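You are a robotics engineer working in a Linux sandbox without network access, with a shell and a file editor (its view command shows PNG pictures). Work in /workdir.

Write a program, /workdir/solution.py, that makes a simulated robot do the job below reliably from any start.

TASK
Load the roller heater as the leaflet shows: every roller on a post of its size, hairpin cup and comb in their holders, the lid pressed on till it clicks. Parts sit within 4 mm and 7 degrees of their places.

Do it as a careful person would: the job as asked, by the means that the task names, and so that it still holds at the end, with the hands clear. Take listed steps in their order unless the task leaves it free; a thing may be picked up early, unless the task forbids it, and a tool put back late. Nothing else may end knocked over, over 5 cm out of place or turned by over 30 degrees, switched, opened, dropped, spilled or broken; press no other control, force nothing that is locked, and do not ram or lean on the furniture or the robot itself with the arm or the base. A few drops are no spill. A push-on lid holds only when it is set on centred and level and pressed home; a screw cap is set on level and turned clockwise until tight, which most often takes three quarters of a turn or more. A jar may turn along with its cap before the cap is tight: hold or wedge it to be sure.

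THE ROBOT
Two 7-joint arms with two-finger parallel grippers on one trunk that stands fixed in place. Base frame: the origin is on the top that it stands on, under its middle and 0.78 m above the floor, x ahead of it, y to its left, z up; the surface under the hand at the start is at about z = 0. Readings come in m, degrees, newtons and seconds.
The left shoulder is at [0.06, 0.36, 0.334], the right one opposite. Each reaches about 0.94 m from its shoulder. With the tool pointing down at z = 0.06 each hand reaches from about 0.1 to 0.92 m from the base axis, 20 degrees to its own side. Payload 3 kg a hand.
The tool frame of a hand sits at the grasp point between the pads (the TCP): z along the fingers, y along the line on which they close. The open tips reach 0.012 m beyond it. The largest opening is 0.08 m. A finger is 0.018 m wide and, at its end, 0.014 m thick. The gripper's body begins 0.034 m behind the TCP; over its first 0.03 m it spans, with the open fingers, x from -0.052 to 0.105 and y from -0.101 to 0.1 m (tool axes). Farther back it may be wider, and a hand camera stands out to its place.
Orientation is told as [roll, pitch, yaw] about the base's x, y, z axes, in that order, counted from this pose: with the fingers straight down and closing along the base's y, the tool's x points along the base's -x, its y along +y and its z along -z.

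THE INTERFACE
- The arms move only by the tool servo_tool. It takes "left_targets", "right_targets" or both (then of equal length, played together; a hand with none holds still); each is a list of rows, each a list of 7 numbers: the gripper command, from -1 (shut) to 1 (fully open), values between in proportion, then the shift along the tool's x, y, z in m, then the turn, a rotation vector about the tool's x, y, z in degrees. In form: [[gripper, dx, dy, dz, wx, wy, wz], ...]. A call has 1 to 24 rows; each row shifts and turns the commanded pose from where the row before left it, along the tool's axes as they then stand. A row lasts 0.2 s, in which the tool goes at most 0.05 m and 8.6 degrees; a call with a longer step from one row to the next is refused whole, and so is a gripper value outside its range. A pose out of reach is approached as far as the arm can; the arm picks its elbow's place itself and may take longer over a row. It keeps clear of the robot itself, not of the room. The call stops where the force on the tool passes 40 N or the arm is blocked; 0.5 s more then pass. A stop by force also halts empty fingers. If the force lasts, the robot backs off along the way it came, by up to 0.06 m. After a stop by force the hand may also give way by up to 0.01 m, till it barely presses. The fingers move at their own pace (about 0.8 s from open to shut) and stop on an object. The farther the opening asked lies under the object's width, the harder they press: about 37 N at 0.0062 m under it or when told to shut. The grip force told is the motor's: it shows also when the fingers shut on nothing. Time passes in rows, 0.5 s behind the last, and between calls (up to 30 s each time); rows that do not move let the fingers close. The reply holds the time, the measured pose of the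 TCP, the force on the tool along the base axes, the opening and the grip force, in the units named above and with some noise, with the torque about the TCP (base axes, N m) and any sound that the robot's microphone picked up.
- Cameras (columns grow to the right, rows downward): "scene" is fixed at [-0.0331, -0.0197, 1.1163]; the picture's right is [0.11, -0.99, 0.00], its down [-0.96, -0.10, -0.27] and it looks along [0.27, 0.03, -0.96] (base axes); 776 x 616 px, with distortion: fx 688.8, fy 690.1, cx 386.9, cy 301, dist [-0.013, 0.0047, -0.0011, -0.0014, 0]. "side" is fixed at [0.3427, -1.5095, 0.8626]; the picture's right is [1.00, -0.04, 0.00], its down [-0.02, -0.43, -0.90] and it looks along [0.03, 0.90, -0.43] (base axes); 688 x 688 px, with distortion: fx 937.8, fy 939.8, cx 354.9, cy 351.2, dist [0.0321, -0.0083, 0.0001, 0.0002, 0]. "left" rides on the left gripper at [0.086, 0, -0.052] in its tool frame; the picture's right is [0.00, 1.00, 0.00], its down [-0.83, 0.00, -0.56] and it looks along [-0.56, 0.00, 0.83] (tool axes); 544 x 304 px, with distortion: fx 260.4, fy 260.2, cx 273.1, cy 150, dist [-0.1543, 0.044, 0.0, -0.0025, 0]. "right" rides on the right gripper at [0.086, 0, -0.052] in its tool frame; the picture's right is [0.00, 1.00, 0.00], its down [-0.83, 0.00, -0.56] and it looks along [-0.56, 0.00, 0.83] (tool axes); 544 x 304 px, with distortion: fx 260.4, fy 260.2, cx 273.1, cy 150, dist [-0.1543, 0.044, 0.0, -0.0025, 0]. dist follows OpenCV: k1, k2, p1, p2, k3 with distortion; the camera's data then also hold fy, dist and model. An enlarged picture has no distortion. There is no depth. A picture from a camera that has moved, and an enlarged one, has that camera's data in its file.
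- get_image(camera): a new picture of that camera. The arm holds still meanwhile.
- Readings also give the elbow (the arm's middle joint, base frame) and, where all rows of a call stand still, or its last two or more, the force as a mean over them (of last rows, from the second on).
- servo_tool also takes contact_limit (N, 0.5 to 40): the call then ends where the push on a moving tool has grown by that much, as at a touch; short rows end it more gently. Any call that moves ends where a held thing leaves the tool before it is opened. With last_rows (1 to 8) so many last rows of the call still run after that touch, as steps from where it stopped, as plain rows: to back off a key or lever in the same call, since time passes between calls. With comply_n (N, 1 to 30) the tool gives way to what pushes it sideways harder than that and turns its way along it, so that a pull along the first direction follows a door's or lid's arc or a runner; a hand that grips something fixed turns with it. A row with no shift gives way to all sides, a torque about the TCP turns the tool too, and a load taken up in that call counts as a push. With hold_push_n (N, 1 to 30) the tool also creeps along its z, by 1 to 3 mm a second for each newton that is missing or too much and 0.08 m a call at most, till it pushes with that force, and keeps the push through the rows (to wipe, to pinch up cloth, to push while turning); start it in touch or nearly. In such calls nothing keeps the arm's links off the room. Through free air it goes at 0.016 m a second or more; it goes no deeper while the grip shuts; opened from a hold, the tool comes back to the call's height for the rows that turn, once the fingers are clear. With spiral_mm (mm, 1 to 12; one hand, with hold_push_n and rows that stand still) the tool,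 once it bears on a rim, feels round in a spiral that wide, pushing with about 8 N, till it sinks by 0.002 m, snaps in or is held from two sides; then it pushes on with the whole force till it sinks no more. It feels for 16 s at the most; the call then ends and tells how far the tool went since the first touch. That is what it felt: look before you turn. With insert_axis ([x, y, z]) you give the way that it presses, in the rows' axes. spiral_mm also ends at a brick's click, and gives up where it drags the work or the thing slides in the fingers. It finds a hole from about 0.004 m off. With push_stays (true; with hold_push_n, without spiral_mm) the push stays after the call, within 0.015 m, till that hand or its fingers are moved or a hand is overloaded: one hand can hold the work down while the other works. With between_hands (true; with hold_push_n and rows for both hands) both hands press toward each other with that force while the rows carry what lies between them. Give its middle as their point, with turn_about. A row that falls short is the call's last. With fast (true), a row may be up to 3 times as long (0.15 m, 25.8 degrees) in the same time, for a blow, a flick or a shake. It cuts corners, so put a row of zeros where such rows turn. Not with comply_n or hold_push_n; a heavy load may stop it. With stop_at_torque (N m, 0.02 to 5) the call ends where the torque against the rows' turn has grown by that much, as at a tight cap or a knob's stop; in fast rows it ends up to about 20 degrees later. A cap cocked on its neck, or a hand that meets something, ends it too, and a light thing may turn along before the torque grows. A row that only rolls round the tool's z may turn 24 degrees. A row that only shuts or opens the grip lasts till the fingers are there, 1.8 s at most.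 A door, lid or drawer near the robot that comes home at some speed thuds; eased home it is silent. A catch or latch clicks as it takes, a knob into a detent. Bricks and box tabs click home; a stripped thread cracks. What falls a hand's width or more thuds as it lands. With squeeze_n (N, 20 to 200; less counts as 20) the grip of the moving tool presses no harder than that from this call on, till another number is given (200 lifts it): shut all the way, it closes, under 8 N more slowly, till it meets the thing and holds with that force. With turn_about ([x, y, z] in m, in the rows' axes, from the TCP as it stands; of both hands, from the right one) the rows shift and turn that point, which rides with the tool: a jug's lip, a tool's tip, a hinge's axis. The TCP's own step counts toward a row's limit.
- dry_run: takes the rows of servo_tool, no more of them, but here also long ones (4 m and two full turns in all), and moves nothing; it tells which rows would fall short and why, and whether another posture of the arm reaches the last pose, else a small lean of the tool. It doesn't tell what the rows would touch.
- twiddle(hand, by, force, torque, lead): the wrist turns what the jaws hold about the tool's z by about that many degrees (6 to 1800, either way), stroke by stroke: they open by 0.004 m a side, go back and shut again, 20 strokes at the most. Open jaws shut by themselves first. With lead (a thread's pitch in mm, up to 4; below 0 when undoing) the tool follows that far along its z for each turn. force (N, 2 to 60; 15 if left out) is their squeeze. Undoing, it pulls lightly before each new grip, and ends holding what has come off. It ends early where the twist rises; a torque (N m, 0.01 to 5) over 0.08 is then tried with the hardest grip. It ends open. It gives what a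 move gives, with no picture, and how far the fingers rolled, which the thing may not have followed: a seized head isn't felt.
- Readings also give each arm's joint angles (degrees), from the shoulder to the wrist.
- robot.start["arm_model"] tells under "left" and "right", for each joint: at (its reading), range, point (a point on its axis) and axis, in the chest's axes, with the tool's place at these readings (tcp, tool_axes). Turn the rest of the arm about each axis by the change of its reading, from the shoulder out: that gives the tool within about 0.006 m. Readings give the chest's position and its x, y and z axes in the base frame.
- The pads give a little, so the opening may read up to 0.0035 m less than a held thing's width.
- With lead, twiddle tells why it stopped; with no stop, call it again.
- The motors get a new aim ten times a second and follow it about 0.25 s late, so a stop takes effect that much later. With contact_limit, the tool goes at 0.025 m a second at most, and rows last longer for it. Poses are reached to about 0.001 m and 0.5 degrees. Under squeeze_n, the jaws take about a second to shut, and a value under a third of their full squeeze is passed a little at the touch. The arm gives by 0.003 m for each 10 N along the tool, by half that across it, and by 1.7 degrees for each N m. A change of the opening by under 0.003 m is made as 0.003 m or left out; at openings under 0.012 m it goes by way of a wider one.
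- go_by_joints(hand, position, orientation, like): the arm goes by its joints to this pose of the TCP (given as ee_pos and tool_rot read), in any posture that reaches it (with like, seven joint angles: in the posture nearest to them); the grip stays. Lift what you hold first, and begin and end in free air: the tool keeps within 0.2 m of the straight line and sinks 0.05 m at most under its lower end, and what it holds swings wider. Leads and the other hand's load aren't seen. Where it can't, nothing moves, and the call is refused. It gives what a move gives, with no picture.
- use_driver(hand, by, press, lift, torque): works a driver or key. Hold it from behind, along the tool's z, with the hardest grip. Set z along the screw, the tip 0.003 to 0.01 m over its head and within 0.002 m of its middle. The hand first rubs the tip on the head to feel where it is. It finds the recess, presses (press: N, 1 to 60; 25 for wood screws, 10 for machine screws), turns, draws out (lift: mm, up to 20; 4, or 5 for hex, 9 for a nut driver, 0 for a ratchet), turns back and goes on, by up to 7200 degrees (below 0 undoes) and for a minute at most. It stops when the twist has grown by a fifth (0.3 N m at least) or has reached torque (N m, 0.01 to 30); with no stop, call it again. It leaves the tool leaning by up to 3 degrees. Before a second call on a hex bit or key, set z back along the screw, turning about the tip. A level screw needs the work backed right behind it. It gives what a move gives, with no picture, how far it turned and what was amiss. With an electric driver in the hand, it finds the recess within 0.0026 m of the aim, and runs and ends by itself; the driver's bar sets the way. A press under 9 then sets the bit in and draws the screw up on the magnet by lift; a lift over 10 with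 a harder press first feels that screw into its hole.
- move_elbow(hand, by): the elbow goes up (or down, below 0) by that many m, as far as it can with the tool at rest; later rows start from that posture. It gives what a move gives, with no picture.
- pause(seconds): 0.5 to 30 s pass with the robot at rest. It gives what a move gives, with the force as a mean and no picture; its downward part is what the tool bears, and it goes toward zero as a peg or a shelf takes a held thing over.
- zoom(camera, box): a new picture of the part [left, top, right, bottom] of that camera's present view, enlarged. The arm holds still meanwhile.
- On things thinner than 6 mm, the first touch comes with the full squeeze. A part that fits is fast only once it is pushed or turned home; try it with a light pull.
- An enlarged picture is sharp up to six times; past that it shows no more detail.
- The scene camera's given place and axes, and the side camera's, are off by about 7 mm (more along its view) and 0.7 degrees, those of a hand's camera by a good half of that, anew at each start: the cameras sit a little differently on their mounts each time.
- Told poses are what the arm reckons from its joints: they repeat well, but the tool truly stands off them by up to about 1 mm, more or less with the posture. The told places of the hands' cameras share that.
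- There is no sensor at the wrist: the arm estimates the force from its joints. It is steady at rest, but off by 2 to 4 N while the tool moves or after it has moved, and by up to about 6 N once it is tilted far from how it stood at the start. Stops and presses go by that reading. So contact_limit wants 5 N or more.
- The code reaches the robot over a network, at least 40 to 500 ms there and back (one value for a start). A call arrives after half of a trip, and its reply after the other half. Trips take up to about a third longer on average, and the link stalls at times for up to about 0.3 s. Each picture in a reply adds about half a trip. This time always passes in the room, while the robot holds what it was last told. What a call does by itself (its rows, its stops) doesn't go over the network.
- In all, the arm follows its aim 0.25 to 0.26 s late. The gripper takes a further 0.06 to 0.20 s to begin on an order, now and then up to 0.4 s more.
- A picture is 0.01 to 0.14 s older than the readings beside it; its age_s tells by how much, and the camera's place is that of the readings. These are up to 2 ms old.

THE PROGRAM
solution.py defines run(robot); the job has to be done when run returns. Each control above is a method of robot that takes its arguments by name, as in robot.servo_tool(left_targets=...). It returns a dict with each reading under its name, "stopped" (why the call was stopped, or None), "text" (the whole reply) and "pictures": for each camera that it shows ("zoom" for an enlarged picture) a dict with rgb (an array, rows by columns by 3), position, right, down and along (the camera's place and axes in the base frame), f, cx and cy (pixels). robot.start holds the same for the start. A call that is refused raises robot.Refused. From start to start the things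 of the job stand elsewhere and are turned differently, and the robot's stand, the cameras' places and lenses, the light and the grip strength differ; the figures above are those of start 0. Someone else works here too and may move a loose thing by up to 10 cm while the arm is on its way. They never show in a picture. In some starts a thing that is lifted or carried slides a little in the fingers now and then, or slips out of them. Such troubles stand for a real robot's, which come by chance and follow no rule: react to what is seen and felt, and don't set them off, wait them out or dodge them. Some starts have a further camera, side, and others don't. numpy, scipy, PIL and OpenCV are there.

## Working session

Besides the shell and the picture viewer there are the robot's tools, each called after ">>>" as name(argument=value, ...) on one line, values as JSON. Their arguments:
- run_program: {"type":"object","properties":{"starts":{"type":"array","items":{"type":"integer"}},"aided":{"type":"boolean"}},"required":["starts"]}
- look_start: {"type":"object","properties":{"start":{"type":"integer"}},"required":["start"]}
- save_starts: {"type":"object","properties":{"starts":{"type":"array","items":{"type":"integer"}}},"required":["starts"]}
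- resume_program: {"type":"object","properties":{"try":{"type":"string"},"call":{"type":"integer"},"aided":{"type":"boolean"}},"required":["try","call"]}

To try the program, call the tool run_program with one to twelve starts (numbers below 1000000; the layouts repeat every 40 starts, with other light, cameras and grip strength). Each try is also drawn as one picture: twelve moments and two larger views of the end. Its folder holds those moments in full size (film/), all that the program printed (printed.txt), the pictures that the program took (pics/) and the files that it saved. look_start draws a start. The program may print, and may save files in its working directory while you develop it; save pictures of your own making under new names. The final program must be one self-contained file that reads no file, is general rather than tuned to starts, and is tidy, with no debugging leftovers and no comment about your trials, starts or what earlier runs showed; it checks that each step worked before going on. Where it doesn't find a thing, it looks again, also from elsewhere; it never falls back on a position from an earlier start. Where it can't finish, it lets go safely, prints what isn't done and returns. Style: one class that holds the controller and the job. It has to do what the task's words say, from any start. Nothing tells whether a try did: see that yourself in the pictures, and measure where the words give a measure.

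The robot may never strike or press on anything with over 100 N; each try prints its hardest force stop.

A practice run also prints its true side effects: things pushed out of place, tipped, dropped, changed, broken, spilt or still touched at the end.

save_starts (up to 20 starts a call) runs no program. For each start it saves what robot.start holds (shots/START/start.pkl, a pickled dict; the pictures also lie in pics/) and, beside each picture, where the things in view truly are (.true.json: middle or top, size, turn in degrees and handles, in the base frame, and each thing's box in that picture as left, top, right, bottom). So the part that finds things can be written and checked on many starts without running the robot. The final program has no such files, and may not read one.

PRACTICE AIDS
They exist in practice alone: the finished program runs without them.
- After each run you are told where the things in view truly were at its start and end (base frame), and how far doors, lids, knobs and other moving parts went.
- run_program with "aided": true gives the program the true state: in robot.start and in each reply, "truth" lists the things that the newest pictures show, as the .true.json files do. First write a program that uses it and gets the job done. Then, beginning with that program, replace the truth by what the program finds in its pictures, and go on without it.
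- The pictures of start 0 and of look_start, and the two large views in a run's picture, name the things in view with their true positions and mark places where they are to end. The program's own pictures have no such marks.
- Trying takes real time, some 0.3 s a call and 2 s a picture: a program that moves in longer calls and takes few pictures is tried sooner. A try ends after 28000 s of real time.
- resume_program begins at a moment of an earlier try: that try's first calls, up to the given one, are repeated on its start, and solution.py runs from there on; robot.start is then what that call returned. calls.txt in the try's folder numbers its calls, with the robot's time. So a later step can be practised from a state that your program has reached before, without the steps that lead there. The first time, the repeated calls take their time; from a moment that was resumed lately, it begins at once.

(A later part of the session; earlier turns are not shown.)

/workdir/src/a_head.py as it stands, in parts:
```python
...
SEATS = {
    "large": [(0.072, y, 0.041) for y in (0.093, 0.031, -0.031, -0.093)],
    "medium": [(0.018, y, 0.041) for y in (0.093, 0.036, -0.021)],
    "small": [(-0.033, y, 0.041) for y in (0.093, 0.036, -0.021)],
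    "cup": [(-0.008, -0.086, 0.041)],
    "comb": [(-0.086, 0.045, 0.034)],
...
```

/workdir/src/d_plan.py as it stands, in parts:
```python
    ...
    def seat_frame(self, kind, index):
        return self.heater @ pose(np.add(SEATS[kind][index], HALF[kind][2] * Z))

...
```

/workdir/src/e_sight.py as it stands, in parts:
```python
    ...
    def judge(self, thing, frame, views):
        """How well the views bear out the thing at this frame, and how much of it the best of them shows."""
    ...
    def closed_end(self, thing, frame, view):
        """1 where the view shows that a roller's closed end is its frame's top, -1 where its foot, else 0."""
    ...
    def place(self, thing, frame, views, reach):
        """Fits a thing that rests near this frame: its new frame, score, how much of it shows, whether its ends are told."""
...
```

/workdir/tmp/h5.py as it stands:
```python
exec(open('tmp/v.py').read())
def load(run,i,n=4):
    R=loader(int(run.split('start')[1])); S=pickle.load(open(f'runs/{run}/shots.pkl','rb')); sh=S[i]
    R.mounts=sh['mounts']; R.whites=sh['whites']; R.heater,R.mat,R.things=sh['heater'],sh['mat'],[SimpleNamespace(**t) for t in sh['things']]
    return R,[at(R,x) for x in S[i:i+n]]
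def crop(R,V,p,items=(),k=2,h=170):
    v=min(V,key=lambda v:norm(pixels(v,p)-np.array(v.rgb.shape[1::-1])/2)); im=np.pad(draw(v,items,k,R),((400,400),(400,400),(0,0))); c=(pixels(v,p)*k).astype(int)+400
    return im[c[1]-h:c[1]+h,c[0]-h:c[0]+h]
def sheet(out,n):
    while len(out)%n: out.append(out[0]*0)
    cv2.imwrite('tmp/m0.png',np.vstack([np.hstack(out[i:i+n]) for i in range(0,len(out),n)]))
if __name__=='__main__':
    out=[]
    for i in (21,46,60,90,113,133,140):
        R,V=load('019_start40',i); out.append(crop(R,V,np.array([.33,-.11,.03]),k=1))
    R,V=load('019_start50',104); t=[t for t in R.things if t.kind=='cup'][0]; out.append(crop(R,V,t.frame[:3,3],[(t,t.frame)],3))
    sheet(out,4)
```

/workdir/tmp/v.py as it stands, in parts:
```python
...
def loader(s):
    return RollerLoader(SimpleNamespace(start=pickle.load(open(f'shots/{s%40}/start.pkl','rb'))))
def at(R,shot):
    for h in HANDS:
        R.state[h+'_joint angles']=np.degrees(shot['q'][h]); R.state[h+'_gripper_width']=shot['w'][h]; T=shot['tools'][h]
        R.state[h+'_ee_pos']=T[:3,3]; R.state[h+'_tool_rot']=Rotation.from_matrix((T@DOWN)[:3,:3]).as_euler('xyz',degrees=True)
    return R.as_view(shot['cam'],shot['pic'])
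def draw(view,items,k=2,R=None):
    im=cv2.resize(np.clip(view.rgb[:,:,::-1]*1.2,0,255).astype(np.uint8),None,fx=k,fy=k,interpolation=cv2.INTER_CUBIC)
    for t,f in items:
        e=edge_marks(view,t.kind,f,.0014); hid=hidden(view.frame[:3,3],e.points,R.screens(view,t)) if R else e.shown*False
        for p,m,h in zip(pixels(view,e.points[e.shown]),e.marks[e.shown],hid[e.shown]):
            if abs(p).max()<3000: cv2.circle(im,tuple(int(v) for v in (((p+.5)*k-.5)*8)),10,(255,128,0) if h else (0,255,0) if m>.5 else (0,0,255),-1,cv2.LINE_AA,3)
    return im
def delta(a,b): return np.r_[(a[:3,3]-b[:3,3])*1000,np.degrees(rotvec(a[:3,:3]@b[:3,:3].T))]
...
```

View /workdir/tmp/m0.png

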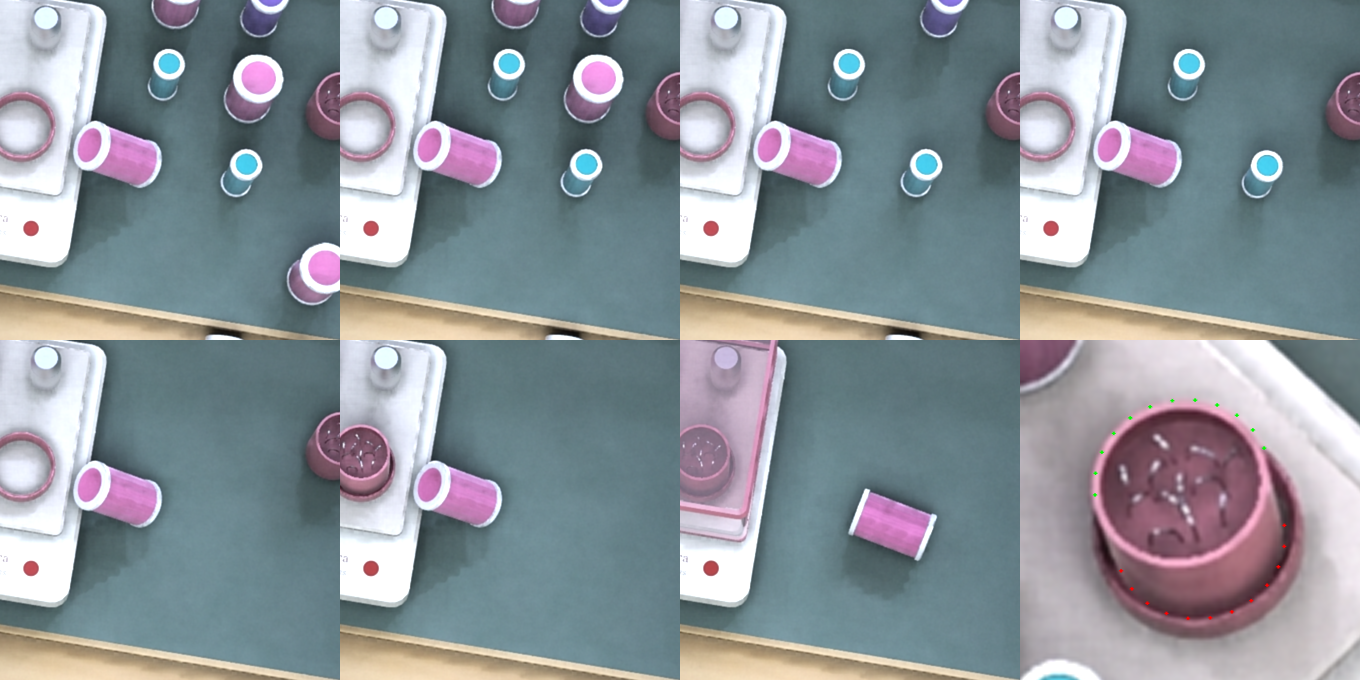

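```bash
cd /workdir && grep -B12 -A12 "Setback: the right hand ended 7" runs/019_start74/log.txt | cut -c1-230; echo; grep -B8 -A8 "Setback" runs/019_start49/log.txt | cut -c1-230; echo;  grep -B6 -A5 "Setback: some" runs/019_start43/log.txt | cut -c1-200; grep -h -A3 "slipped" runs/019*/log.txt | grep -vE "^  #|SNAP" | cut -c1-150
```

```text
SURVEY shots 15 18 missing {} seated 0
TAKE large [ 0.4073 -0.1721  0.0403]  right 0.5 0.0132 
  #38 servo r {} t=105.2 p=[0.3985, -0.597, 0.5308] rot=[0.1, 0.3, -0.1] F=[-0.7, -0.8, 0.3] T=[0.26, -0.13, 0.07] w=0.0559 g=0.1 stop=None []
  SNAP 19 right take large
  SIGHT large moved [-0.3 -0.2  0.8] err  [0.88 1.  ]
  #42 servo r {} t=110.2 p=[0.407, -0.1722, 0.1008] rot=[0.2, 0.2, 30.1] F=[-0.3, -0.1, 2.1] T=[0.19, -0.03, 0.08] w=0.0559 g=0.1 stop=None []
  SNAP 20 right take large
  SIGHT large moved [ 0.1  0.1 -0. ] err  [0.96 1.  ]
  #44 servo r {} t=111.7 p=[0.4071, -0.172, 0.0868] rot=[0.2, 0.1, 30.1] F=[0.4, -0.3, 0.8] T=[0.25, 0.02, -0.04] w=0.0559 g=0.1 stop=None []
  #45 servo r {'contact_limit': 10} t=113.5 p=[0.4075, -0.1721, 0.0609] rot=[0.2, 0.1, 30.1] F=[-1.2, 0.1, 1.0] T=[0.09, -0.11, 0.16] w=0.0559 g=0.0 stop=None []
  #46 servo r {'squeeze_n': 40} t=115.4 p=[0.4067, -0.1721, 0.0615] rot=[0.2, 0.1, 30.1] F=[0.4, 0.5, 0.6] T=[0.15, 0.06, -0.02] w=0.04 g=32.8 stop=None []
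  #47 servo r {} t=117.1 p=[0.4066, -0.1724, 0.1639] rot=[0.1, -0.2, 30.1] F=[-0.2, 0.2, 0.2] T=[-0.02, -0.12, -0.13] w=0.03 g=0.0 stop=stopped in row 5 (right hand): the held thing left the tool; the commanded pose is now the mea
Setback: the right hand ended 7 mm from its goal (stopped in row 5 (right hand): the held thing left the tool; the commanded pose is now the measured one)
  #48 servo r {} t=118.1 p=[0.4064, -0.1727, 0.1797] rot=[0.1, -0.1, 30.1] F=[-1.0, 1.2, -0.4] T=[-0.06, -0.17, -0.09] w=0.0 g=25.5 stop=None []
  GONE large [ 0.4071 -0.1723  0.041 ] None 0.0 err 
SURVEY shots 21 24 missing {} seated 0
TAKE large [ 0.4787 -0.1003  0.0408]  left 0.6 0.0139 
  #54 servo l {} t=127.0 p=[0.3984, 0.5967, 0.5308] rot=[0.0, 0.0, -0.1] F=[1.5, -0.2, -0.2] T=[-0.05, 0.02, -0.03] w=0.0559 g=0.0 stop=None []
  SNAP 25 left take large
  SIGHT large moved [-0.7 -0.7  0.5] err  [0.9 1. ]
  #60 servo l {} t=136.5 p=[0.4784, -0.1011, 0.1018] rot=[0.0, 0.0, -60.0] F=[0.3, 0.3, 0.4] T=[-0.12, -0.04, 0.05] w=0.0559 g=0.1 stop=None []
  SNAP 26 left take large
  SIGHT large moved [ 0.4 -0.4 -0.6] err  [0.96 1.  ]
  #62 servo l {} t=138.0 p=[0.4789, -0.1015, 0.0863] rot=[0.0, -0.1, -60.0] F=[1.1, 0.4, 0.8] T=[-0.2, 0.06, 0.15] w=0.0559 g=0.1 stop=None []
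  #63 servo l {'contact_limit': 10} t=139.9 p=[0.4785, -0.1016, 0.0604] rot=[0.0, 0.0, -60.0] F=[1.0, -0.4, -0.8] T=[0.01, 0.03, -0.02] w=0.0559 g=0.0 stop=None []

  #263 servo l {} t=415.2 p=[0.313, 0.0758, 0.1513] rot=[0.0, 0.1, -30.3] F=[-1.9, 1.2, -0.5] T=[-0.23, -0.26, -0.1] w=0.0308 g=0.1 stop=None []
SURVEY shots 81 84 missing {} seated 9
TAKE small [ 0.1641 -0.2711  0.0125] lying left 6.7 0.0105 
  #270 servo l {} t=424.6 p=[0.3983, 0.5968, 0.5309] rot=[-0.1, 0.1, -0.2] F=[-1.4, -0.8, -1.4] T=[0.03, -0.09, 0.06] w=0.041 g=0.0 stop=None []
  SNAP 85 left take small
  SIGHT small moved [-0.8 -0.1  0. ] err  [1. 1.]
  #276 servo l {} t=433.8 p=[0.1824, -0.2729, 0.056] rot=[0.1, -19.9, 176.2] F=[-0.5, 0.3, 2.0] T=[0.0, -0.24, 0.24] w=0.041 g=0.0 stop=None []
  SNAP 86 left take small
Setback: the small part is not as it was
  #278 servo l {} t=435.5 p=[0.1822, -0.2733, 0.1479] rot=[0.1, -19.8, 176.3] F=[-0.4, 0.1, -1.7] T=[-0.1, -0.2, 0.23] w=0.041 g=0.0 stop=None []
SURVEY shots 87 90 missing {} seated 9
TAKE small [ 0.164  -0.2711  0.0125] lying left 9.0 0.0048 
  SNAP 91 left take small
  SIGHT small moved [-1.2 -0.5 -0. ] err  [1. 1.]
  #291 servo l {} t=458.3 p=[0.175, -0.2718, 0.0557] rot=[-13.8, 28.1, -10.3] F=[-1.6, -0.5, 2.3] T=[-0.15, -0.29, 0.19] w=0.041 g=0.2 stop=None []
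  SNAP 92 left take small
  SIGHT small moved [0.6 0.  0. ] err  [1. 1.]
  #293 servo l {} t=459.4 p=[0.1751, -0.2718, 0.0415] rot=[-13.9, 26.4, -9.8] F=[-1.4, -1.3, 1.7] T=[-0.05, -0.26, 0.0] w=0.041 g=0.1 stop=None []
  #294 servo l {'contact_limit': 10} t=461.2 p=[0.1757, -0.2714, 0.0222] rot=[-13.8, 26.3, -9.7] F=[-0.6, -0.3, 2.4] T=[-0.07, -0.38, 0.09] w=0.041 g=0.1 stop=stopped in row 3 (left hand): the force on the tool changed by as much 
Setback: the left hand met something on its way to the small part
  #295 servo l {} t=463.1 p=[0.1759, -0.271, 0.1481] rot=[-13.9, 26.3, -9.7] F=[-0.6, -1.6, -0.6] T=[-0.12, -0.12, 0.09] w=0.041 g=0.2 stop=None []
SURVEY shots 93 96 missing {} seated 9
TAKE small [ 0.1641 -0.2711  0.0125] lying right 8.1 0.0046 
  #303 servo r {} t=474.3 p=[0.3983, -0.597, 0.5308] rot=[0.1, 0.0, 0.1] F=[-1.3, -0.6, 0.9] T=[-0.05, -0.15, 0.06] w=0.041 g=0.0 stop=None []
  SNAP 97 right take small
  SIGHT small moved [-0.2 -0.4  0. ] err  [1. 1.]
  #307 servo r {} t=478.4 p=[0.1828, -0.2732, 0.0564] rot=[-0.1, 44.9, -3.6] F=[0.8, 1.2, -2.8] T=[0.01, 0.37, 0.28] w=0.041 g=0.0 stop=None []
  SNAP 98 right take small

  #62 servo l {} t=142.8 p=[0.3986, 0.5972, 0.5305] rot=[-0.1, 0.0, 0.1] F=[1.3, 1.4, 1.2] T=[-0.14, 0.0, 0.2] w=0.056 g=0.0 stop=None []
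  SNAP 26 left take large
  SIGHT large moved [-0.6 -0.   0.8] err  [0.9 1. ]
  #68 servo l {} t=152.4 p=[0.2575, -0.2438, 0.1016] rot=[0.1, 0.2, -135.0] F=[1.1, 1.4, -0.2] T=[-0.02, 0.04, 0.07] w=0.056 g=0.0 stop=None []
  SNAP 27 left take large
  GONE small [ 0.175  -0.2532  0.0125] None 0.28962877430355755 err 
Setback: something near the large part has been moved
  #70 servo l {} t=154.1 p=[0.2579, -0.2438, 0.1482] rot=[0.1, 0.2, -134.9] F=[1.4, 0.3, -0.1] T=[0.16, 0.17, 0.05] w=0.056 g=0.0 stop=None []
SURVEY shots 28 31 missing {} seated 1
TAKE large [ 0.2577 -0.2436  0.0409]  left 2.0 0.0244 
  SNAP 32 left take large
  SIGHT large moved [-1.2  0.   0.5] err  [0.9 1. ]
Setback: the large part slipped out of the left hand
SURVEY shots 35 38 missing {} seated 2
TAKE large [ 0.3423 -0.2175  0.0411]  right 2.1 0.0137 
--
Setback: the large part slipped out of the right hand
  GONE large [ 0.3338 -0.0935  0.0407] None 0.012499999999999999 err 
  GONE large [ 0.3283 -0.058   0.029 ] None 0.3598005677449681 err 
--
Setback: the small part slipped out of the left hand
SURVEY shots 90 93 missing {'large': 1} seated 6
TAKE small [ 0.3347 -0.1661  0.04  ]  right 1.4 0.0398 
--
Setback: the medium part slipped out of the right hand
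  GONE medium [ 0.4729 -0.1718  0.0405] None 0.0 err 
SURVEY shots 62 65 missing {} seated 5
--
Setback: the medium part slipped out of the left hand
SURVEY shots 52 55 missing {} seated 4
TAKE medium [ 0.2605 -0.1052  0.0407]  right 1.5 0.0265 
--
Setback: the small part slipped out of the left hand
  GONE small [ 0.3397 -0.2862  0.0399] None 0.0 err 
SURVEY shots 75 78 missing {} seated 7
TAKE small [ 0.3324 -0.1266  0.0406]  right 1.2 0.0307 
--
Setback: the medium part slipped out of the left hand
  GONE medium [ 0.411  -0.3362  0.0408] None 0.0 err 
SURVEY shots 78 81 missing {} seated 5
--
Setback: the small part slipped out of the right hand
SURVEY shots 124 127 missing {} seated 9
TAKE small [ 0.4078 -0.0999  0.0407]  left 1.0 0.0242 
```

```bash
cd /workdir && export OMP_NUM_THREADS=1 && cat > tmp/h6.py <<'E'
__name__='x'; exec(open('tmp/h5.py').read())
out=[]
for run,i,kind,p in (('019_start49',86,'small',(.164,-.271)),('019_start49',92,'small',(.164,-.271)),('019_start43',27,'small',(.175,-.253))):
    R,V=load(run,i,1); t=min([t for t in R.things if t.kind==kind],key=lambda t:norm(t.frame[:2,3]-p)); f=R.place(t,t.frame,V,.007)
    print(run,i,R.judge(t,t.frame,V),f.score,f.seen,f.told,delta(f.frame,t.frame),R.closed_end(t,t.frame,V[0]))
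    out.append(cv2.resize(draw(V[0],[(t,t.frame)],2,R),(816,456)))
R,V=load('019_start74',68,1)
sheet(out,2)
E
python tmp/h6.py; grep -B9 -A3 "large part is not" runs/019_start74/log.txt | cut -c1-200
```

```text
019_start49 86 (np.float64(0.29797162200906974), np.float64(1.0)) 0.3 1.0 True [-2.2  -0.13  0.   -0.1  -1.18 -0.02] 1.0
019_start49 92 (np.float64(1.0), np.float64(1.0)) 1.0 1.0 False [ 0.61  0.01  0.   -0.15 -1.52  0.61] 0
019_start43 27 (np.float64(0.285), np.float64(0.8333333333333334)) 0.9656290614208268 0.8333333333333334 False [ 1.45 -0.02 -0.   -0.    0.04  1.69] 0
  #110 servo l {} t=216.0 p=[0.4205, 0.126, 0.1549] rot=[0.0, -0.2, -44.6] F=[1.7, -0.1, 0.2] T=[-0.01, 0.38, -0.11] w=0.0459 g=0.2 stop=None []
SURVEY shots 38 41 missing {} seated 2
  SNAP 42 left inspect
TAKE large [ 0.1623 -0.1915  0.02  ] lying left 4.7 0.0151 
  #119 servo l {} t=230.0 p=[0.2162, -0.1903, 0.1505] rot=[-0.2, -12.3, -179.5] F=[1.6, -0.1, 0.1] T=[-0.02, 0.26, 0.03] w=0.0559 g=0.0 stop=None []
  SNAP 43 left take large
  SIGHT large moved [ 0.2 -0.1 -0. ] err  [1. 1.]
  #125 servo l {} t=242.4 p=[0.1815, -0.192, 0.0607] rot=[0.3, -3.1, 179.9] F=[0.8, -0.2, 0.9] T=[-0.08, 0.15, 0.13] w=0.0559 g=0.2 stop=None []
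  SNAP 44 left take large
Setback: the large part is not as it was
  #127 servo l {} t=244.5 p=[0.1811, -0.1917, 0.1486] rot=[0.2, -3.0, 179.9] F=[1.1, 0.5, 1.4] T=[-0.11, 0.0, 0.0] w=0.0559 g=0.1 stop=None []
  GONE large [ 0.1624 -0.1916  0.02  ] None 0.0 err 
SURVEY shots 45 48 missing {} seated 2
```

View /workdir/tmp/m0.png

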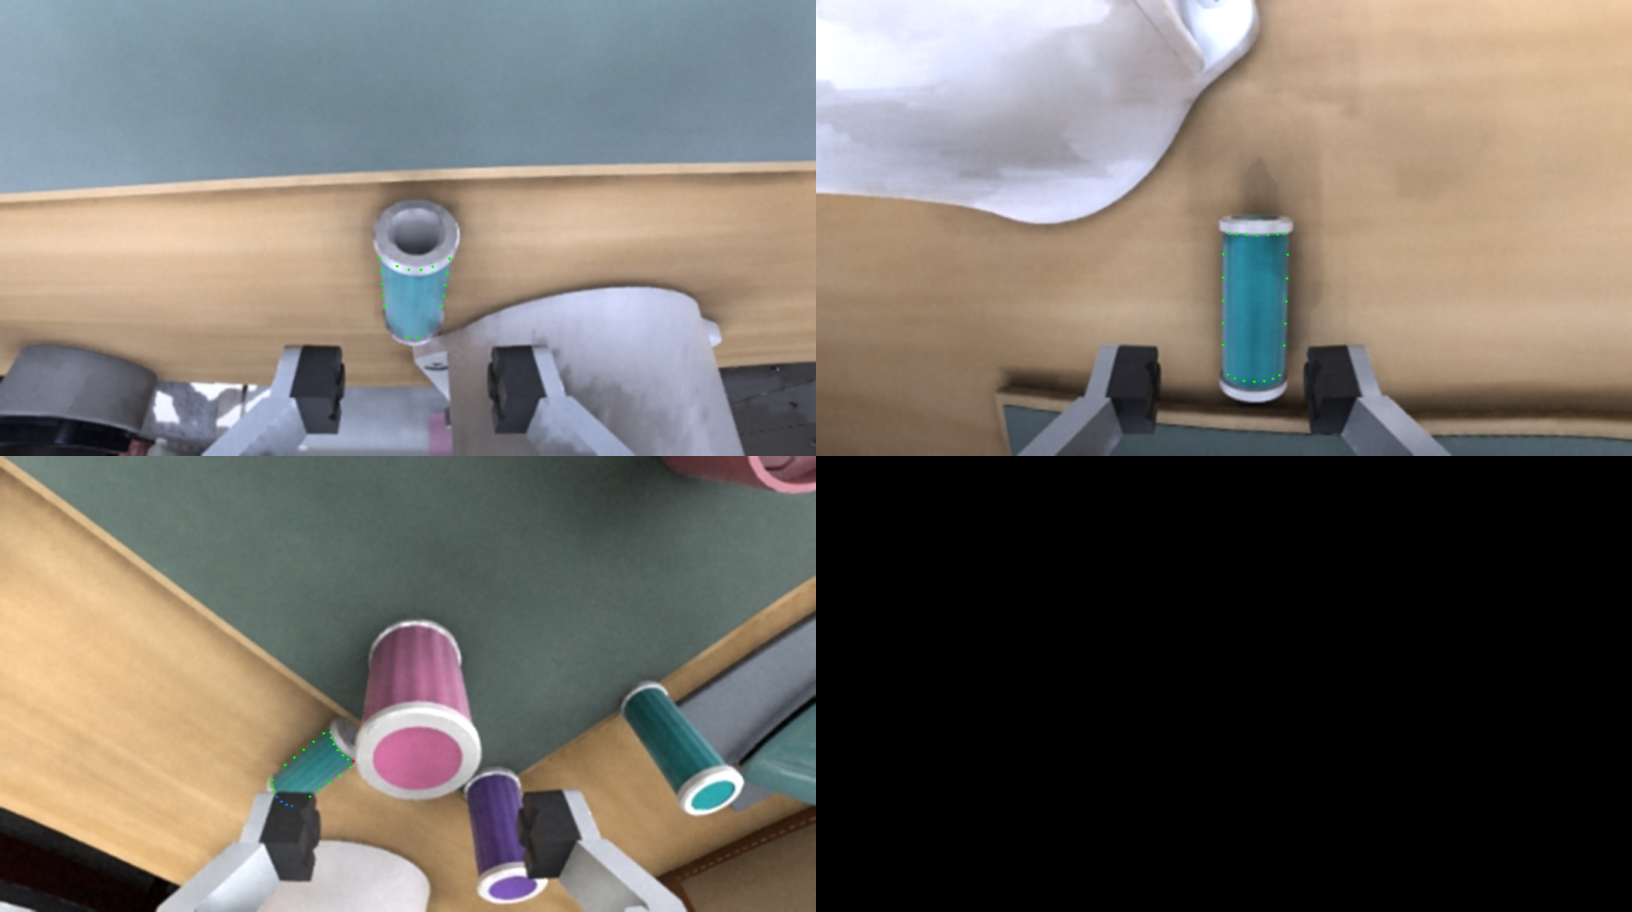

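```bash
cd /workdir && export OMP_NUM_THREADS=1 && cat > tmp/h7.py <<'E'
__name__='x'; exec(open('tmp/h5.py').read())
res={}
for run in sorted(glob.glob('runs/01[679]_start*')):
    S=pickle.load(open(run+'/shots.pkl','rb')); R=loader(int(run.split('start')[1]))
    tiles=[i for i in range(len(S)-3) if all(S[i+k]['cam']=='scene' and S[i+k]['tag']=='survey' for k in range(4))]
    for i in tiles:
        sh=S[i]; R.mounts=sh['mounts']; R.whites=sh['whites']; R.heater,R.mat,R.things=sh['heater'],sh['mat'],[SimpleNamespace(**t) for t in sh['things']]
        V=[at(R,x) for x in S[i:i+4]]; covered=any(t.kind=='lid' and t.seat is not None for t in R.things)
        if len(R.things)<13: continue
        for k in SEATS:
            if covered and k!='lid': continue
            for j in range(len(SEATS[k])):
                t=[t for t in R.things if t.kind==k and t.seat==j]
                th=t[0] if t else SimpleNamespace(kind=k)
                res.setdefault((k,bool(t)),[]).append(R.judge(th,R.seat_frame(k,j),V))
for k,v in sorted(res.items()):
    v=np.array(v); print(k,len(v),'score',np.percentile(v[:,0],[0,1,5,50,95,99,100]),'seen',np.percentile(v[:,1],[0,5,50]))
E
python tmp/h7.py
```

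```text
('comb', False) 217 score [0.   0.   0.   0.22 0.27 0.28 0.28] seen [1. 1. 1.]
('comb', True) 12 score [0.44 0.45 0.49 0.9  1.   1.   1.  ] seen [1. 1. 1.]
('cup', False) 175 score [0.01 0.01 0.01 0.04 0.29 0.34 0.43] seen [1. 1. 1.]
('cup', True) 54 score [0.43 0.45 0.47 0.54 0.73 0.93 0.93] seen [1. 1. 1.]
('large', False) 121 score [0. 0. 0. 0. 0. 0. 0.] seen [1. 1. 1.]
('large', True) 795 score [0.34 0.78 0.81 1.   1.   1.   1.  ] seen [1. 1. 1.]
('lid', False) 229 score [0.   0.   0.   0.   0.02 0.03 0.03] seen [0.79 0.79 1.  ]
('lid', True) 12 score [0.73 0.73 0.74 0.84 0.88 0.89 0.89] seen [0.79 0.91 1.  ]
('medium', False) 281 score [0.   0.   0.   0.   0.01 0.01 0.01] seen [1. 1. 1.]
('medium', True) 406 score [0.44 0.87 0.93 1.   1.   1.   1.  ] seen [1. 1. 1.]
('small', False) 425 score [0.   0.   0.   0.02 0.03 0.04 0.04] seen [1. 1. 1.]
('small', True) 262 score [0.44 0.76 1.   1.   1.   1.   1.  ] seen [1. 1. 1.]
```

```bash
cd /workdir; wc -l src/*.py; cat src/a_head.py
```

```text
  394 src/a_head.py
  210 src/b_vision.py
  294 src/c_motion.py
  164 src/d_plan.py
  307 src/e_sight.py
  204 src/f_job.py
 1573 total
"""Load the roller heater: rollers on their posts, cup and comb in their holders, lid pressed on."""
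from contextlib import suppress
from itertools import product
from types import SimpleNamespace

import cv2
import numpy as np
from numpy.linalg import inv, norm
from scipy.ndimage import gaussian_filter1d, uniform_filter
from scipy.sparse.csgraph import dijkstra
from scipy.spatial.distance import cdist
from scipy.spatial.transform import Rotation

HANDS = ("right", "left")
OTHER = {"right": "left", "left": "right"}
X, Y, Z = np.eye(3)
DOWN = np.diag([-1.0, 1.0, -1.0, 1.0])
PARKS = np.radians([[heading, -25, 0, 115, 0, 90, -35] for heading in (-35, -80, -125, 0)])
PARK = PARKS[0]
READY = np.radians([20, -15, 0, 140, 0, 50, -10])
LENS, GAZE = np.array([0.086, 0, -0.052]), np.array([-0.5, 0, 0.866])
NATURAL = np.radians([[-60, -50, -55, 0, -90, -180, -180], [110, 70, 55, 180, 90, 180, 180]])
EFFORT = np.array([0.3, 0.3, 0.7, 0.1, 0.9, 0.2, 0.3])
MAST = np.array([(0, 0, 0.03, 0.055), (0.055, 0, 0.1, 0.03), (0, 0, 0.1, 0.035)]
                + [(0.03 - 0.3 * z, 0, z, 0.03) for z in np.arange(0.14, 0.7, 0.04)])

# Sizes in m. A thing's frame sits in the middle of its body, with z toward its top.
HALF = {
    "large": np.array([0.020, 0.020, 0.031]),
    "medium": np.array([0.016, 0.016, 0.031]),
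    "small": np.array([0.0125, 0.0125, 0.031]),
    "cup": np.array([0.0225, 0.0225, 0.023]),
    "comb": np.array([0.0025, 0.060, 0.020]),
    "lid": np.array([0.083, 0.131, 0.0425]),
}
ROLLERS = ("large", "medium", "small")
FLAT = ("comb", "lid")
SQUEEZE = {"cup": 25}
RELEASE = {"cup": (0, 0.005), "comb": (0, 0.003, 0.006), "lid": (0,)}
ENTRY = {"cup": 0.012, "comb": 0.014, "lid": 0.075}
# Where a part is tried when it catches on its seat's rim, in steps of its play there.
PLAY = {"cup": 0.0022, "comb": 0.0018}
FEELING = np.array([(0, 0), (0, 1), (0, -1), (1, 0), (-1, 0), (0, 2), (0, -2),
                    (1, 1), (-1, -1), (1, -1), (-1, 1), (0, 3), (0, -3)])
# Turns about a lying roller's axis and heights over that axis at which it may be taken.
ROLLS = ((0, 0.001), (0, 0.006), (12, 0.003), (-12, 0.003), (24, 0.004), (-24, 0.004))
HANDLE = np.array([0.007, 0.030, 0.010])
CARRY_HEIGHT = 0.128
TIME_LIMIT = 2000
PASSING_COST, DETOUR_COST, EASY = 3, 6, 7.5
MAT, MAT_TOP, MAT_RIM = np.array([0.161, 0.440]), 0.009, 0.002

# The heater's frame sits in the middle of its foot, with x toward the large posts.
BASE = np.array([0.110, 0.140, 0.034])
DECK_AT, DECK = np.array([0.022, 0.0]), np.array([0.0785, 0.1265, 0.041])
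POST_TOP, RING_TOP, SLOT_TOP = 0.085, 0.053, 0.048
POST_RADIUS = {"large": 0.012, "medium": 0.009, "small": 0.0063}
SEATS = {
    "large": [(0.072, y, 0.041) for y in (0.093, 0.031, -0.031, -0.093)],
    "medium": [(0.018, y, 0.041) for y in (0.093, 0.036, -0.021)],
    "small": [(-0.033, y, 0.041) for y in (0.093, 0.036, -0.021)],
    "cup": [(-0.008, -0.086, 0.041)],
    "comb": [(-0.086, 0.045, 0.034)],
    "lid": [(0.022, 0.0, 0.034)],
}


class Setback(Exception):
    """A step did not go as planned; the job looks again and starts that step anew."""


# ---------------------------------------------------------------- geometry

def turn(axis, angle):
    """Rotation matrices about a unit axis, for one angle or an array of them."""
    k = np.cross(np.eye(3), axis)
    angle = np.asarray(angle, float)[..., None, None]
    return np.eye(3) + np.sin(angle) * k + (1 - np.cos(angle)) * (k @ k)


def apply(rot, vec):
    return (rot @ vec[..., None])[..., 0]


def back(rot):
    return rot.swapaxes(-1, -2)


def dot(a, b):
    return (a * b).sum(-1)


def unit(vec):
    return vec / (norm(vec, axis=-1, keepdims=True) + 1e-12)


def pose(place, rot=np.eye(3)):
    out = np.eye(4)
    out[:3, :3], out[:3, 3] = rot, place
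    return out


def spun(degrees, axis=Z):
    return pose(np.zeros(3), turn(axis, np.radians(degrees)))


def moved(frame, shift):
    return pose(shift) @ frame


def place_points(frame, points):
    return np.asarray(points) @ back(frame[..., :3, :3]) + frame[..., None, :3, 3]


def rotvec(rot):
    return Rotation.from_matrix(rot).as_rotvec()


def apart(a, b):
    """Distance in m and angle in degrees between two frames."""
    return norm(a[:3, 3] - b[:3, 3]), np.degrees(norm(rotvec(a[:3, :3].T @ b[:3, :3])))


def between(a, b, part):
    rot = a[:3, :3] @ Rotation.from_rotvec(part * rotvec(a[:3, :3].T @ b[:3, :3])).as_matrix()
    return pose(a[:3, 3] + part * (b[:3, 3] - a[:3, 3]), rot)


def along_axis(place, axis):
    """A frame with z along the axis and y level."""
    side = unit(np.cross(Z, axis)) if abs(axis[2]) < 0.999 else Y
    side = unit(side - axis * (side @ axis))
    return pose(place, np.column_stack([np.cross(side, axis), side, axis]))


def gap(centres, radii, solids):
    """Least distance from each set of spheres to the solids (frame, half sizes, whether round)."""
    least = np.full(centres.shape[:-2], 1.0)
    for frame, half, is_round in solids:
        d = np.abs((centres - frame[:3, 3]) @ frame[:3, :3])
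        if is_round:
            d[..., 0], d[..., 1] = np.hypot(d[..., 0], d[..., 1]), -1.0
        d -= half
        out = np.maximum(d, 0)
        least = np.minimum(least, (np.sqrt(dot(out, out)) + np.minimum(d.max(-1), 0) - radii).min(-1))
    return least


def tightness(room):
    """The cost of passing things so closely."""
    return 250 * np.maximum(0, 0.012 - room) + 700 * np.maximum(0, 0.005 - room)


def sphere_gap(centres, radii, others, other_radii):
    d = cdist(centres.reshape(-1, 3), others) - other_radii
    return (d.min(1).reshape(centres.shape[:-1]) - radii).min(-1)


def hand_spheres(opening):
    """The gripper with its camera and fingers as spheres (x, y, z, radius) in the tool's frame."""
    body = [(x, y, -0.045, 0.010) for x in (-0.01, 0.01) for y in np.linspace(-0.091, 0.091, 14)]
    body += [(0, y, -0.076, 0.028) for y in np.linspace(-0.074, 0.074, 8)]
    body += [(-0.041, y, z, 0.012) for y in (-0.008, 0.008) for z in (-0.057, -0.073)]
    body += [(0.0935, 0, -0.066, 0.021), (0.066, 0, -0.075, 0.01), (0.046, 0, -0.08, 0.01)]
    body += [(x, side * y, z, radius) for x in (-0.017, 0.017) for side in (-1, 1)
             for y, z, radius in ((0.04, -0.125, 0.024), (0.072, -0.12, 0.017))]
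    finger = ((0.007, 0.006), (0.008, -0.002), (0.012, -0.010), (0.018, -0.019), (0.021, -0.028))
    body += [(x, side * (opening / 2 + y), z, 0.0065) for x in (-0.004, 0.004) for side in (-1, 1) for y, z in finger]
    return np.array(body)


def thing_spheres(kind):
    half = HALF[kind]
    radius = min(half.min(), 0.02)
    steps = [np.linspace(radius - h, h - radius, int(np.ceil((h - radius) / max(radius, 0.005))) + 1) for h in half]
    return np.array([(*at, radius) for at in product(*steps)])


def placed_spheres(kind, frame):
    balls = thing_spheres(kind)
    return np.column_stack([place_points(frame, balls[:, :3]), balls[:, 3]])


def thing_solids(kind, frame):
    solids = [(frame, HALF[kind], kind not in FLAT)]
    if kind == "lid":
        solids.append((frame @ pose(Z * (HALF[kind][2] + HANDLE[2])), HANDLE, False))
    return solids


def settled(kind, grip):
    """A thing's frame in the tool's once the jaws have squared and centred it."""
    flat = kind in FLAT
    axis = grip[:3, 0] if flat else grip[:3, 2]
    wanted = np.sign(axis[1]) * Y if flat or abs(axis[1]) > 0.7 else unit(axis * [1, 0, 1])
    return pose(grip[:3, 3] * [1, 0, 1], Rotation.align_vectors([wanted], [axis])[0].as_matrix() @ grip[:3, :3])


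def block(frame, at, half_x, half_y, top, is_round=False):
    """A solid that rises from the frame's plane."""
    return frame @ pose([at[0], at[1], top / 2]), np.array([half_x, half_y, top / 2]), is_round


def heater_solids(frame):
    solids = [block(frame, (0, 0), *BASE), block(frame, DECK_AT, *DECK),
              block(frame, SEATS["cup"][0], 0.028, 0.028, RING_TOP, True),
              block(frame, SEATS["comb"][0], 0.007, 0.064, SLOT_TOP)]
    return solids + [block(frame, seat, radius, radius, POST_TOP, True)
                     for kind, radius in POST_RADIUS.items() for seat in SEATS[kind]]


# ---------------------------------------------------------------- grasps, as tool poses in a thing's frame

def span(kind, grasp):
    """The width of a thing between the fingers."""
    if kind == "lid":
        return 2 * HANDLE[0]
    return 2 * HALF[kind][2 if abs(grasp[2, 1]) > 0.7 else 0]


def top_grasps(kind):
    """Grasps at a thing's top, each with its cost."""
    top, leans = HALF[kind][2], range(-60, 61, 12)
    if kind == "lid":
        return [(pose((top + 0.0145) * Z) @ spun(spin) @ DOWN, 0) for spin in (90, 270)]
    if kind == "comb":
        return [(pose(-top * Z) @ spun(roll, Y) @ pose([0, offset, 2 * top - 0.003]) @ spun(spin) @ DOWN @ spun(lean, Y),
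                 30 * abs(offset) + abs(roll) / 5 + abs(lean) / 20)
                for offset, roll, spin, lean in product(np.linspace(-0.052, 0.052, 7), (0, 8, -8), (90, 270), leans)]
    return [(pose((top - 0.011) * Z) @ spun(spin) @ DOWN @ spun(lean, Y), abs(lean) / 15)
            for spin, lean in product(range(0, 360, 15), leans)]


def from_above(kind, frame, rise=0.001):
    """The tool straight over the middle of a lying roller, closing across it."""
    up = unit(frame[2, :3] * [1, 1, 0])
    return pose(max(rise, 0.0165 - HALF[kind][0]) * up, np.column_stack([Z, np.cross(-up, Z), -up]))


def grasps_on(kind, frame):
    """Grasps from above on a thing as it stands or lies."""
    if frame[2, 2] > 0.7:
        return top_grasps(kind)
    if frame[2, 2] < -0.7:
        return [(spun(180, X) @ grasp, cost) for grasp, cost in top_grasps(kind)]
    return [(pose(offset * Z) @ spun(roll) @ from_above(kind, frame, rise) @ spun(lean, Y) @ spun(flip),
             abs(lean) / 40 + abs(roll) / 12 + 200 * rise)
            for offset, (roll, rise), flip, lean in product((-0.019, -0.012, 0, 0.019), ROLLS, (0, 180), range(-45, 46, 9))]


def lengthwise_grasps(kind, frame):
    """Grasps across the end faces of a lying roller, good only for setting it down elsewhere."""
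    if abs(frame[2, 2]) > 0.7:
        return []
    return [(from_above(kind, frame, rise) @ spun(spin) @ spun(lean, Y), DETOUR_COST + 2 + abs(lean) / 40 + 100 * rise)
            for rise, spin, lean in product((0.001, 0.007), (90, 270), range(-45, 46, 9))]


def viewpoint(target, distance, spin, lean):
    """A tool pose from which the hand's camera looks at the target."""
    return pose(target) @ spun(spin) @ DOWN @ spun(lean, Y) @ pose(-LENS - distance * GAZE)


def takeovers(kind, grasp):
    """Top grasps for a second hand that stay clear of the first one's grasp, each with its cost."""
    if kind in ("cup", "lid") or abs(grasp[2, 1]) > 0.7:
        return []
    top, first, second = HALF[kind][2], hand_spheres(span(kind, grasp)), hand_spheres(2 * HALF[kind][0] + 0.016)
    places = [pose([0, y, top - 0.003]) for y in (0, 0.02, -0.02)] if kind == "comb" else [pose((top - 0.009) * Z)]
    spins = (90, 270) if kind == "comb" else range(0, 360, 30)
    tops, leans = zip(*[(place @ spun(spin) @ DOWN @ spun(lean, Y), lean)
                        for place, spin, lean in product(places, spins, (0, 12, -12))])
    room = sphere_gap(place_points(np.array(tops), second[:, :3]), second[:, 3],
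                      place_points(grasp, first[:, :3]), first[:, 3])
    return [(top, 300 * max(0, 0.016 - free) + abs(lean) / 10) for top, lean, free in zip(tops, leans, room) if free > 0.005]


# ---------------------------------------------------------------- the arms

def make_arm(start, hand):
    """Joint axes of an arm in the base frame, and spheres that cover its links."""
    model, chest, origin = start["arm_model"][hand], np.array(start["chest axes"]), np.array(start["chest position"])
    arm = SimpleNamespace(q0=np.radians(model["at"]), limits=np.radians(model["range"]),
                          points=np.array(model["point"]) @ chest + origin, axes=unit(np.array(model["axis"]) @ chest))
    arm.tool = pose(np.array(model["tcp"]) @ chest + origin,
                    Rotation.from_matrix((np.array(model["tool_axes"]) @ chest).T).as_matrix())
    shoulder, _, upper, elbow, wrist, _, flange = arm.points
    # The arms are mirror images; these three axes are made to point toward the other arm.
    a2, a4, a6 = arm.axes[1::2] * -np.sign(shoulder[1])
    ahead = arm.tool[:3, 2]
    fore = arm.axes[4] * np.sign(arm.axes[4] @ (wrist - elbow))
    flange = flange + ahead * (ahead @ (wrist - flange))
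    foot = shoulder * [1, 1, 0]
    rods = [(0, foot + 0.04 * Z - 0.085 * X, foot + 0.04 * Z - 0.01 * X, 0.085), (0, foot + 0.1 * Z, shoulder, 0.06),
            (1, shoulder - 0.16 * Z, shoulder - 0.075 * a2, 0.055),
            (2, shoulder - 0.07 * a2, shoulder + 0.07 * a2, 0.06), (2, shoulder, upper, 0.06),
            (3, elbow - 0.06 * a4, elbow + 0.06 * a4, 0.06), (4, wrist - 0.384 * fore, wrist - 0.22 * fore, 0.06),
            (5, wrist - 0.2 * fore + 0.04 * a6, wrist - 0.08 * fore + 0.085 * a6, 0.042),
            (5, wrist + 0.08 * a6, wrist, 0.05), (6, wrist, flange, 0.048),
            (6, flange - 0.04 * ahead, flange + 0.08 * ahead, 0.045)]
    balls = [(link, a + t * (b - a), radius) for link, a, b, radius in rods
             for t in np.linspace(0, 1, int(np.ceil(norm(b - a) / 0.045)) + 1)]
    arm.link, arm.centres, arm.radii = (np.array(column) for column in zip(*balls))
    return arm


def link_frames(arm, q):
    frames = [np.broadcast_to(np.eye(4), q.shape[:-1] + (4, 4))]
    for i in range(7):
        step = frames[0].copy()
        step[..., :3, :3] = turn(arm.axes[i], q[..., i] - arm.q0[i])
        step[..., :3, 3] = arm.points[i] - step[..., :3, :3] @ arm.points[i]
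        frames.append(frames[-1] @ step)
    return np.stack(frames, -3)


def tool_pose(arm, q):
    return link_frames(arm, q)[..., 7, :, :] @ arm.tool


def follow(arm, q, goal):
    """The postures passed when the tool goes straight to the goal with the least joint motion."""
    begin = tool_pose(arm, q)
    distance, angle = apart(begin, goal)
    path = [q]
    for part in np.linspace(0, 1, int(max(distance / 0.02, angle / 6)) + 2)[1:]:
        aim = between(begin, goal, part)
        for _ in range(3):
            frames = link_frames(arm, q)
            now = frames[7] @ arm.tool
            axes = apply(frames[:7, :3, :3], arm.axes)
            levers = now[:3, 3] - apply(frames[:7, :3, :3], arm.points) - frames[:7, :3, 3]
            jacobian = np.hstack([np.cross(axes, levers), axes]).T
            error = np.r_[aim[:3, 3] - now[:3, 3], rotvec(aim[:3, :3] @ now[:3, :3].T)]
            q = q + jacobian.T @ np.linalg.solve(jacobian @ jacobian.T + 1e-5 * np.eye(6), error)
        if limit_room(arm, q) < 0.03 or np.abs(q - path[-1]).max() > 0.2:
            return None
        path.append(q)


def limit_room(arm, q):
    return np.minimum(q - arm.limits[:, 0], arm.limits[:, 1] - q).min(-1)


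def effort(arm, q):
    """How awkward postures are."""
    return np.abs(q - READY) @ EFFORT + 4 * np.maximum(0, 0.25 - limit_room(arm, q))


def swing(axis, a, b):
    """The angle about the axis that takes a toward b."""
    a, b = (v - axis * dot(v, axis)[..., None] for v in (a, b))
    return np.arctan2(dot(axis, np.cross(a, b)), dot(a, b))


def two_swings(outer, inner, a, b, sign):
    """The angles about two crossing axes that take a to b; not a number where there are none."""
    k, normal = outer @ inner, np.cross(outer, inner)
    alpha = (k * dot(inner, a) - dot(outer, b)) / (k * k - 1)
    beta = (k * dot(outer, b) - dot(inner, a)) / (k * k - 1)
    rest = (dot(a, a) - alpha ** 2 - beta ** 2 - 2 * alpha * beta * k) / (normal @ normal)
    gamma = sign * np.sqrt(np.where(rest >= 0, rest, np.nan))
    middle = alpha[..., None] * outer + beta[..., None] * inner + gamma[..., None] * normal
    return swing(outer, middle, b), swing(inner, a, middle)


def postures(arm, goal):
    """The natural postures that put the tool at the goal, sampled along the last joint."""
    shoulder, _, _, elbow, wrist, _, flange = arm.points
    d7 = np.linspace(arm.limits[6, 0] + 0.12, arm.limits[6, 1] - 0.12, 64) - arm.q0[6]
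    rot, undo = goal[:3, :3] @ arm.tool[:3, :3].T, turn(arm.axes[6], -d7)
    wrist_rot = rot @ undo
    reach = shoulder - goal[:3, 3] - (undo @ (wrist - flange) + flange - arm.tool[:3, 3]) @ rot.T
    fore, upper = wrist - elbow, shoulder - elbow
    cosine = (fore @ fore + upper @ upper - dot(reach, reach)) / (2 * norm(fore) * norm(upper))
    bend = swing(arm.axes[3], fore, upper)
    d4 = bend - np.sign(bend) * np.arccos(np.where(np.abs(cosine) <= 1, cosine, np.nan))
    elbow_rot = turn(arm.axes[3], d4)
    found = []
    for wrist_sign, shoulder_sign in product((1, -1), repeat=2):
        d5, d6 = two_swings(arm.axes[4], arm.axes[5], apply(back(wrist_rot), reach), back(elbow_rot) @ upper - fore,
                            wrist_sign)
        whole = wrist_rot @ back(elbow_rot @ turn(arm.axes[4], d5) @ turn(arm.axes[5], d6))
        d1, d2 = two_swings(arm.axes[0], arm.axes[1], np.tile(arm.axes[2], (len(d7), 1)), whole @ arm.axes[2],
                            shoulder_sign)
        rest = back(turn(arm.axes[0], d1) @ turn(arm.axes[1], d2)) @ whole
        found.append(np.column_stack([d1, d2, swing(arm.axes[2], arm.axes[1], rest @ arm.axes[1]), d4, d5, d6, d7]))
    middle = arm.limits.mean(1)
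    q = (np.vstack(found) + arm.q0 - middle + np.pi) % (2 * np.pi) - np.pi + middle
    q = q[np.isfinite(q).all(1)]
    return q[(limit_room(arm, q) > 0.05) & ((q > NATURAL[0]) & (q < NATURAL[1])).all(1)]
```

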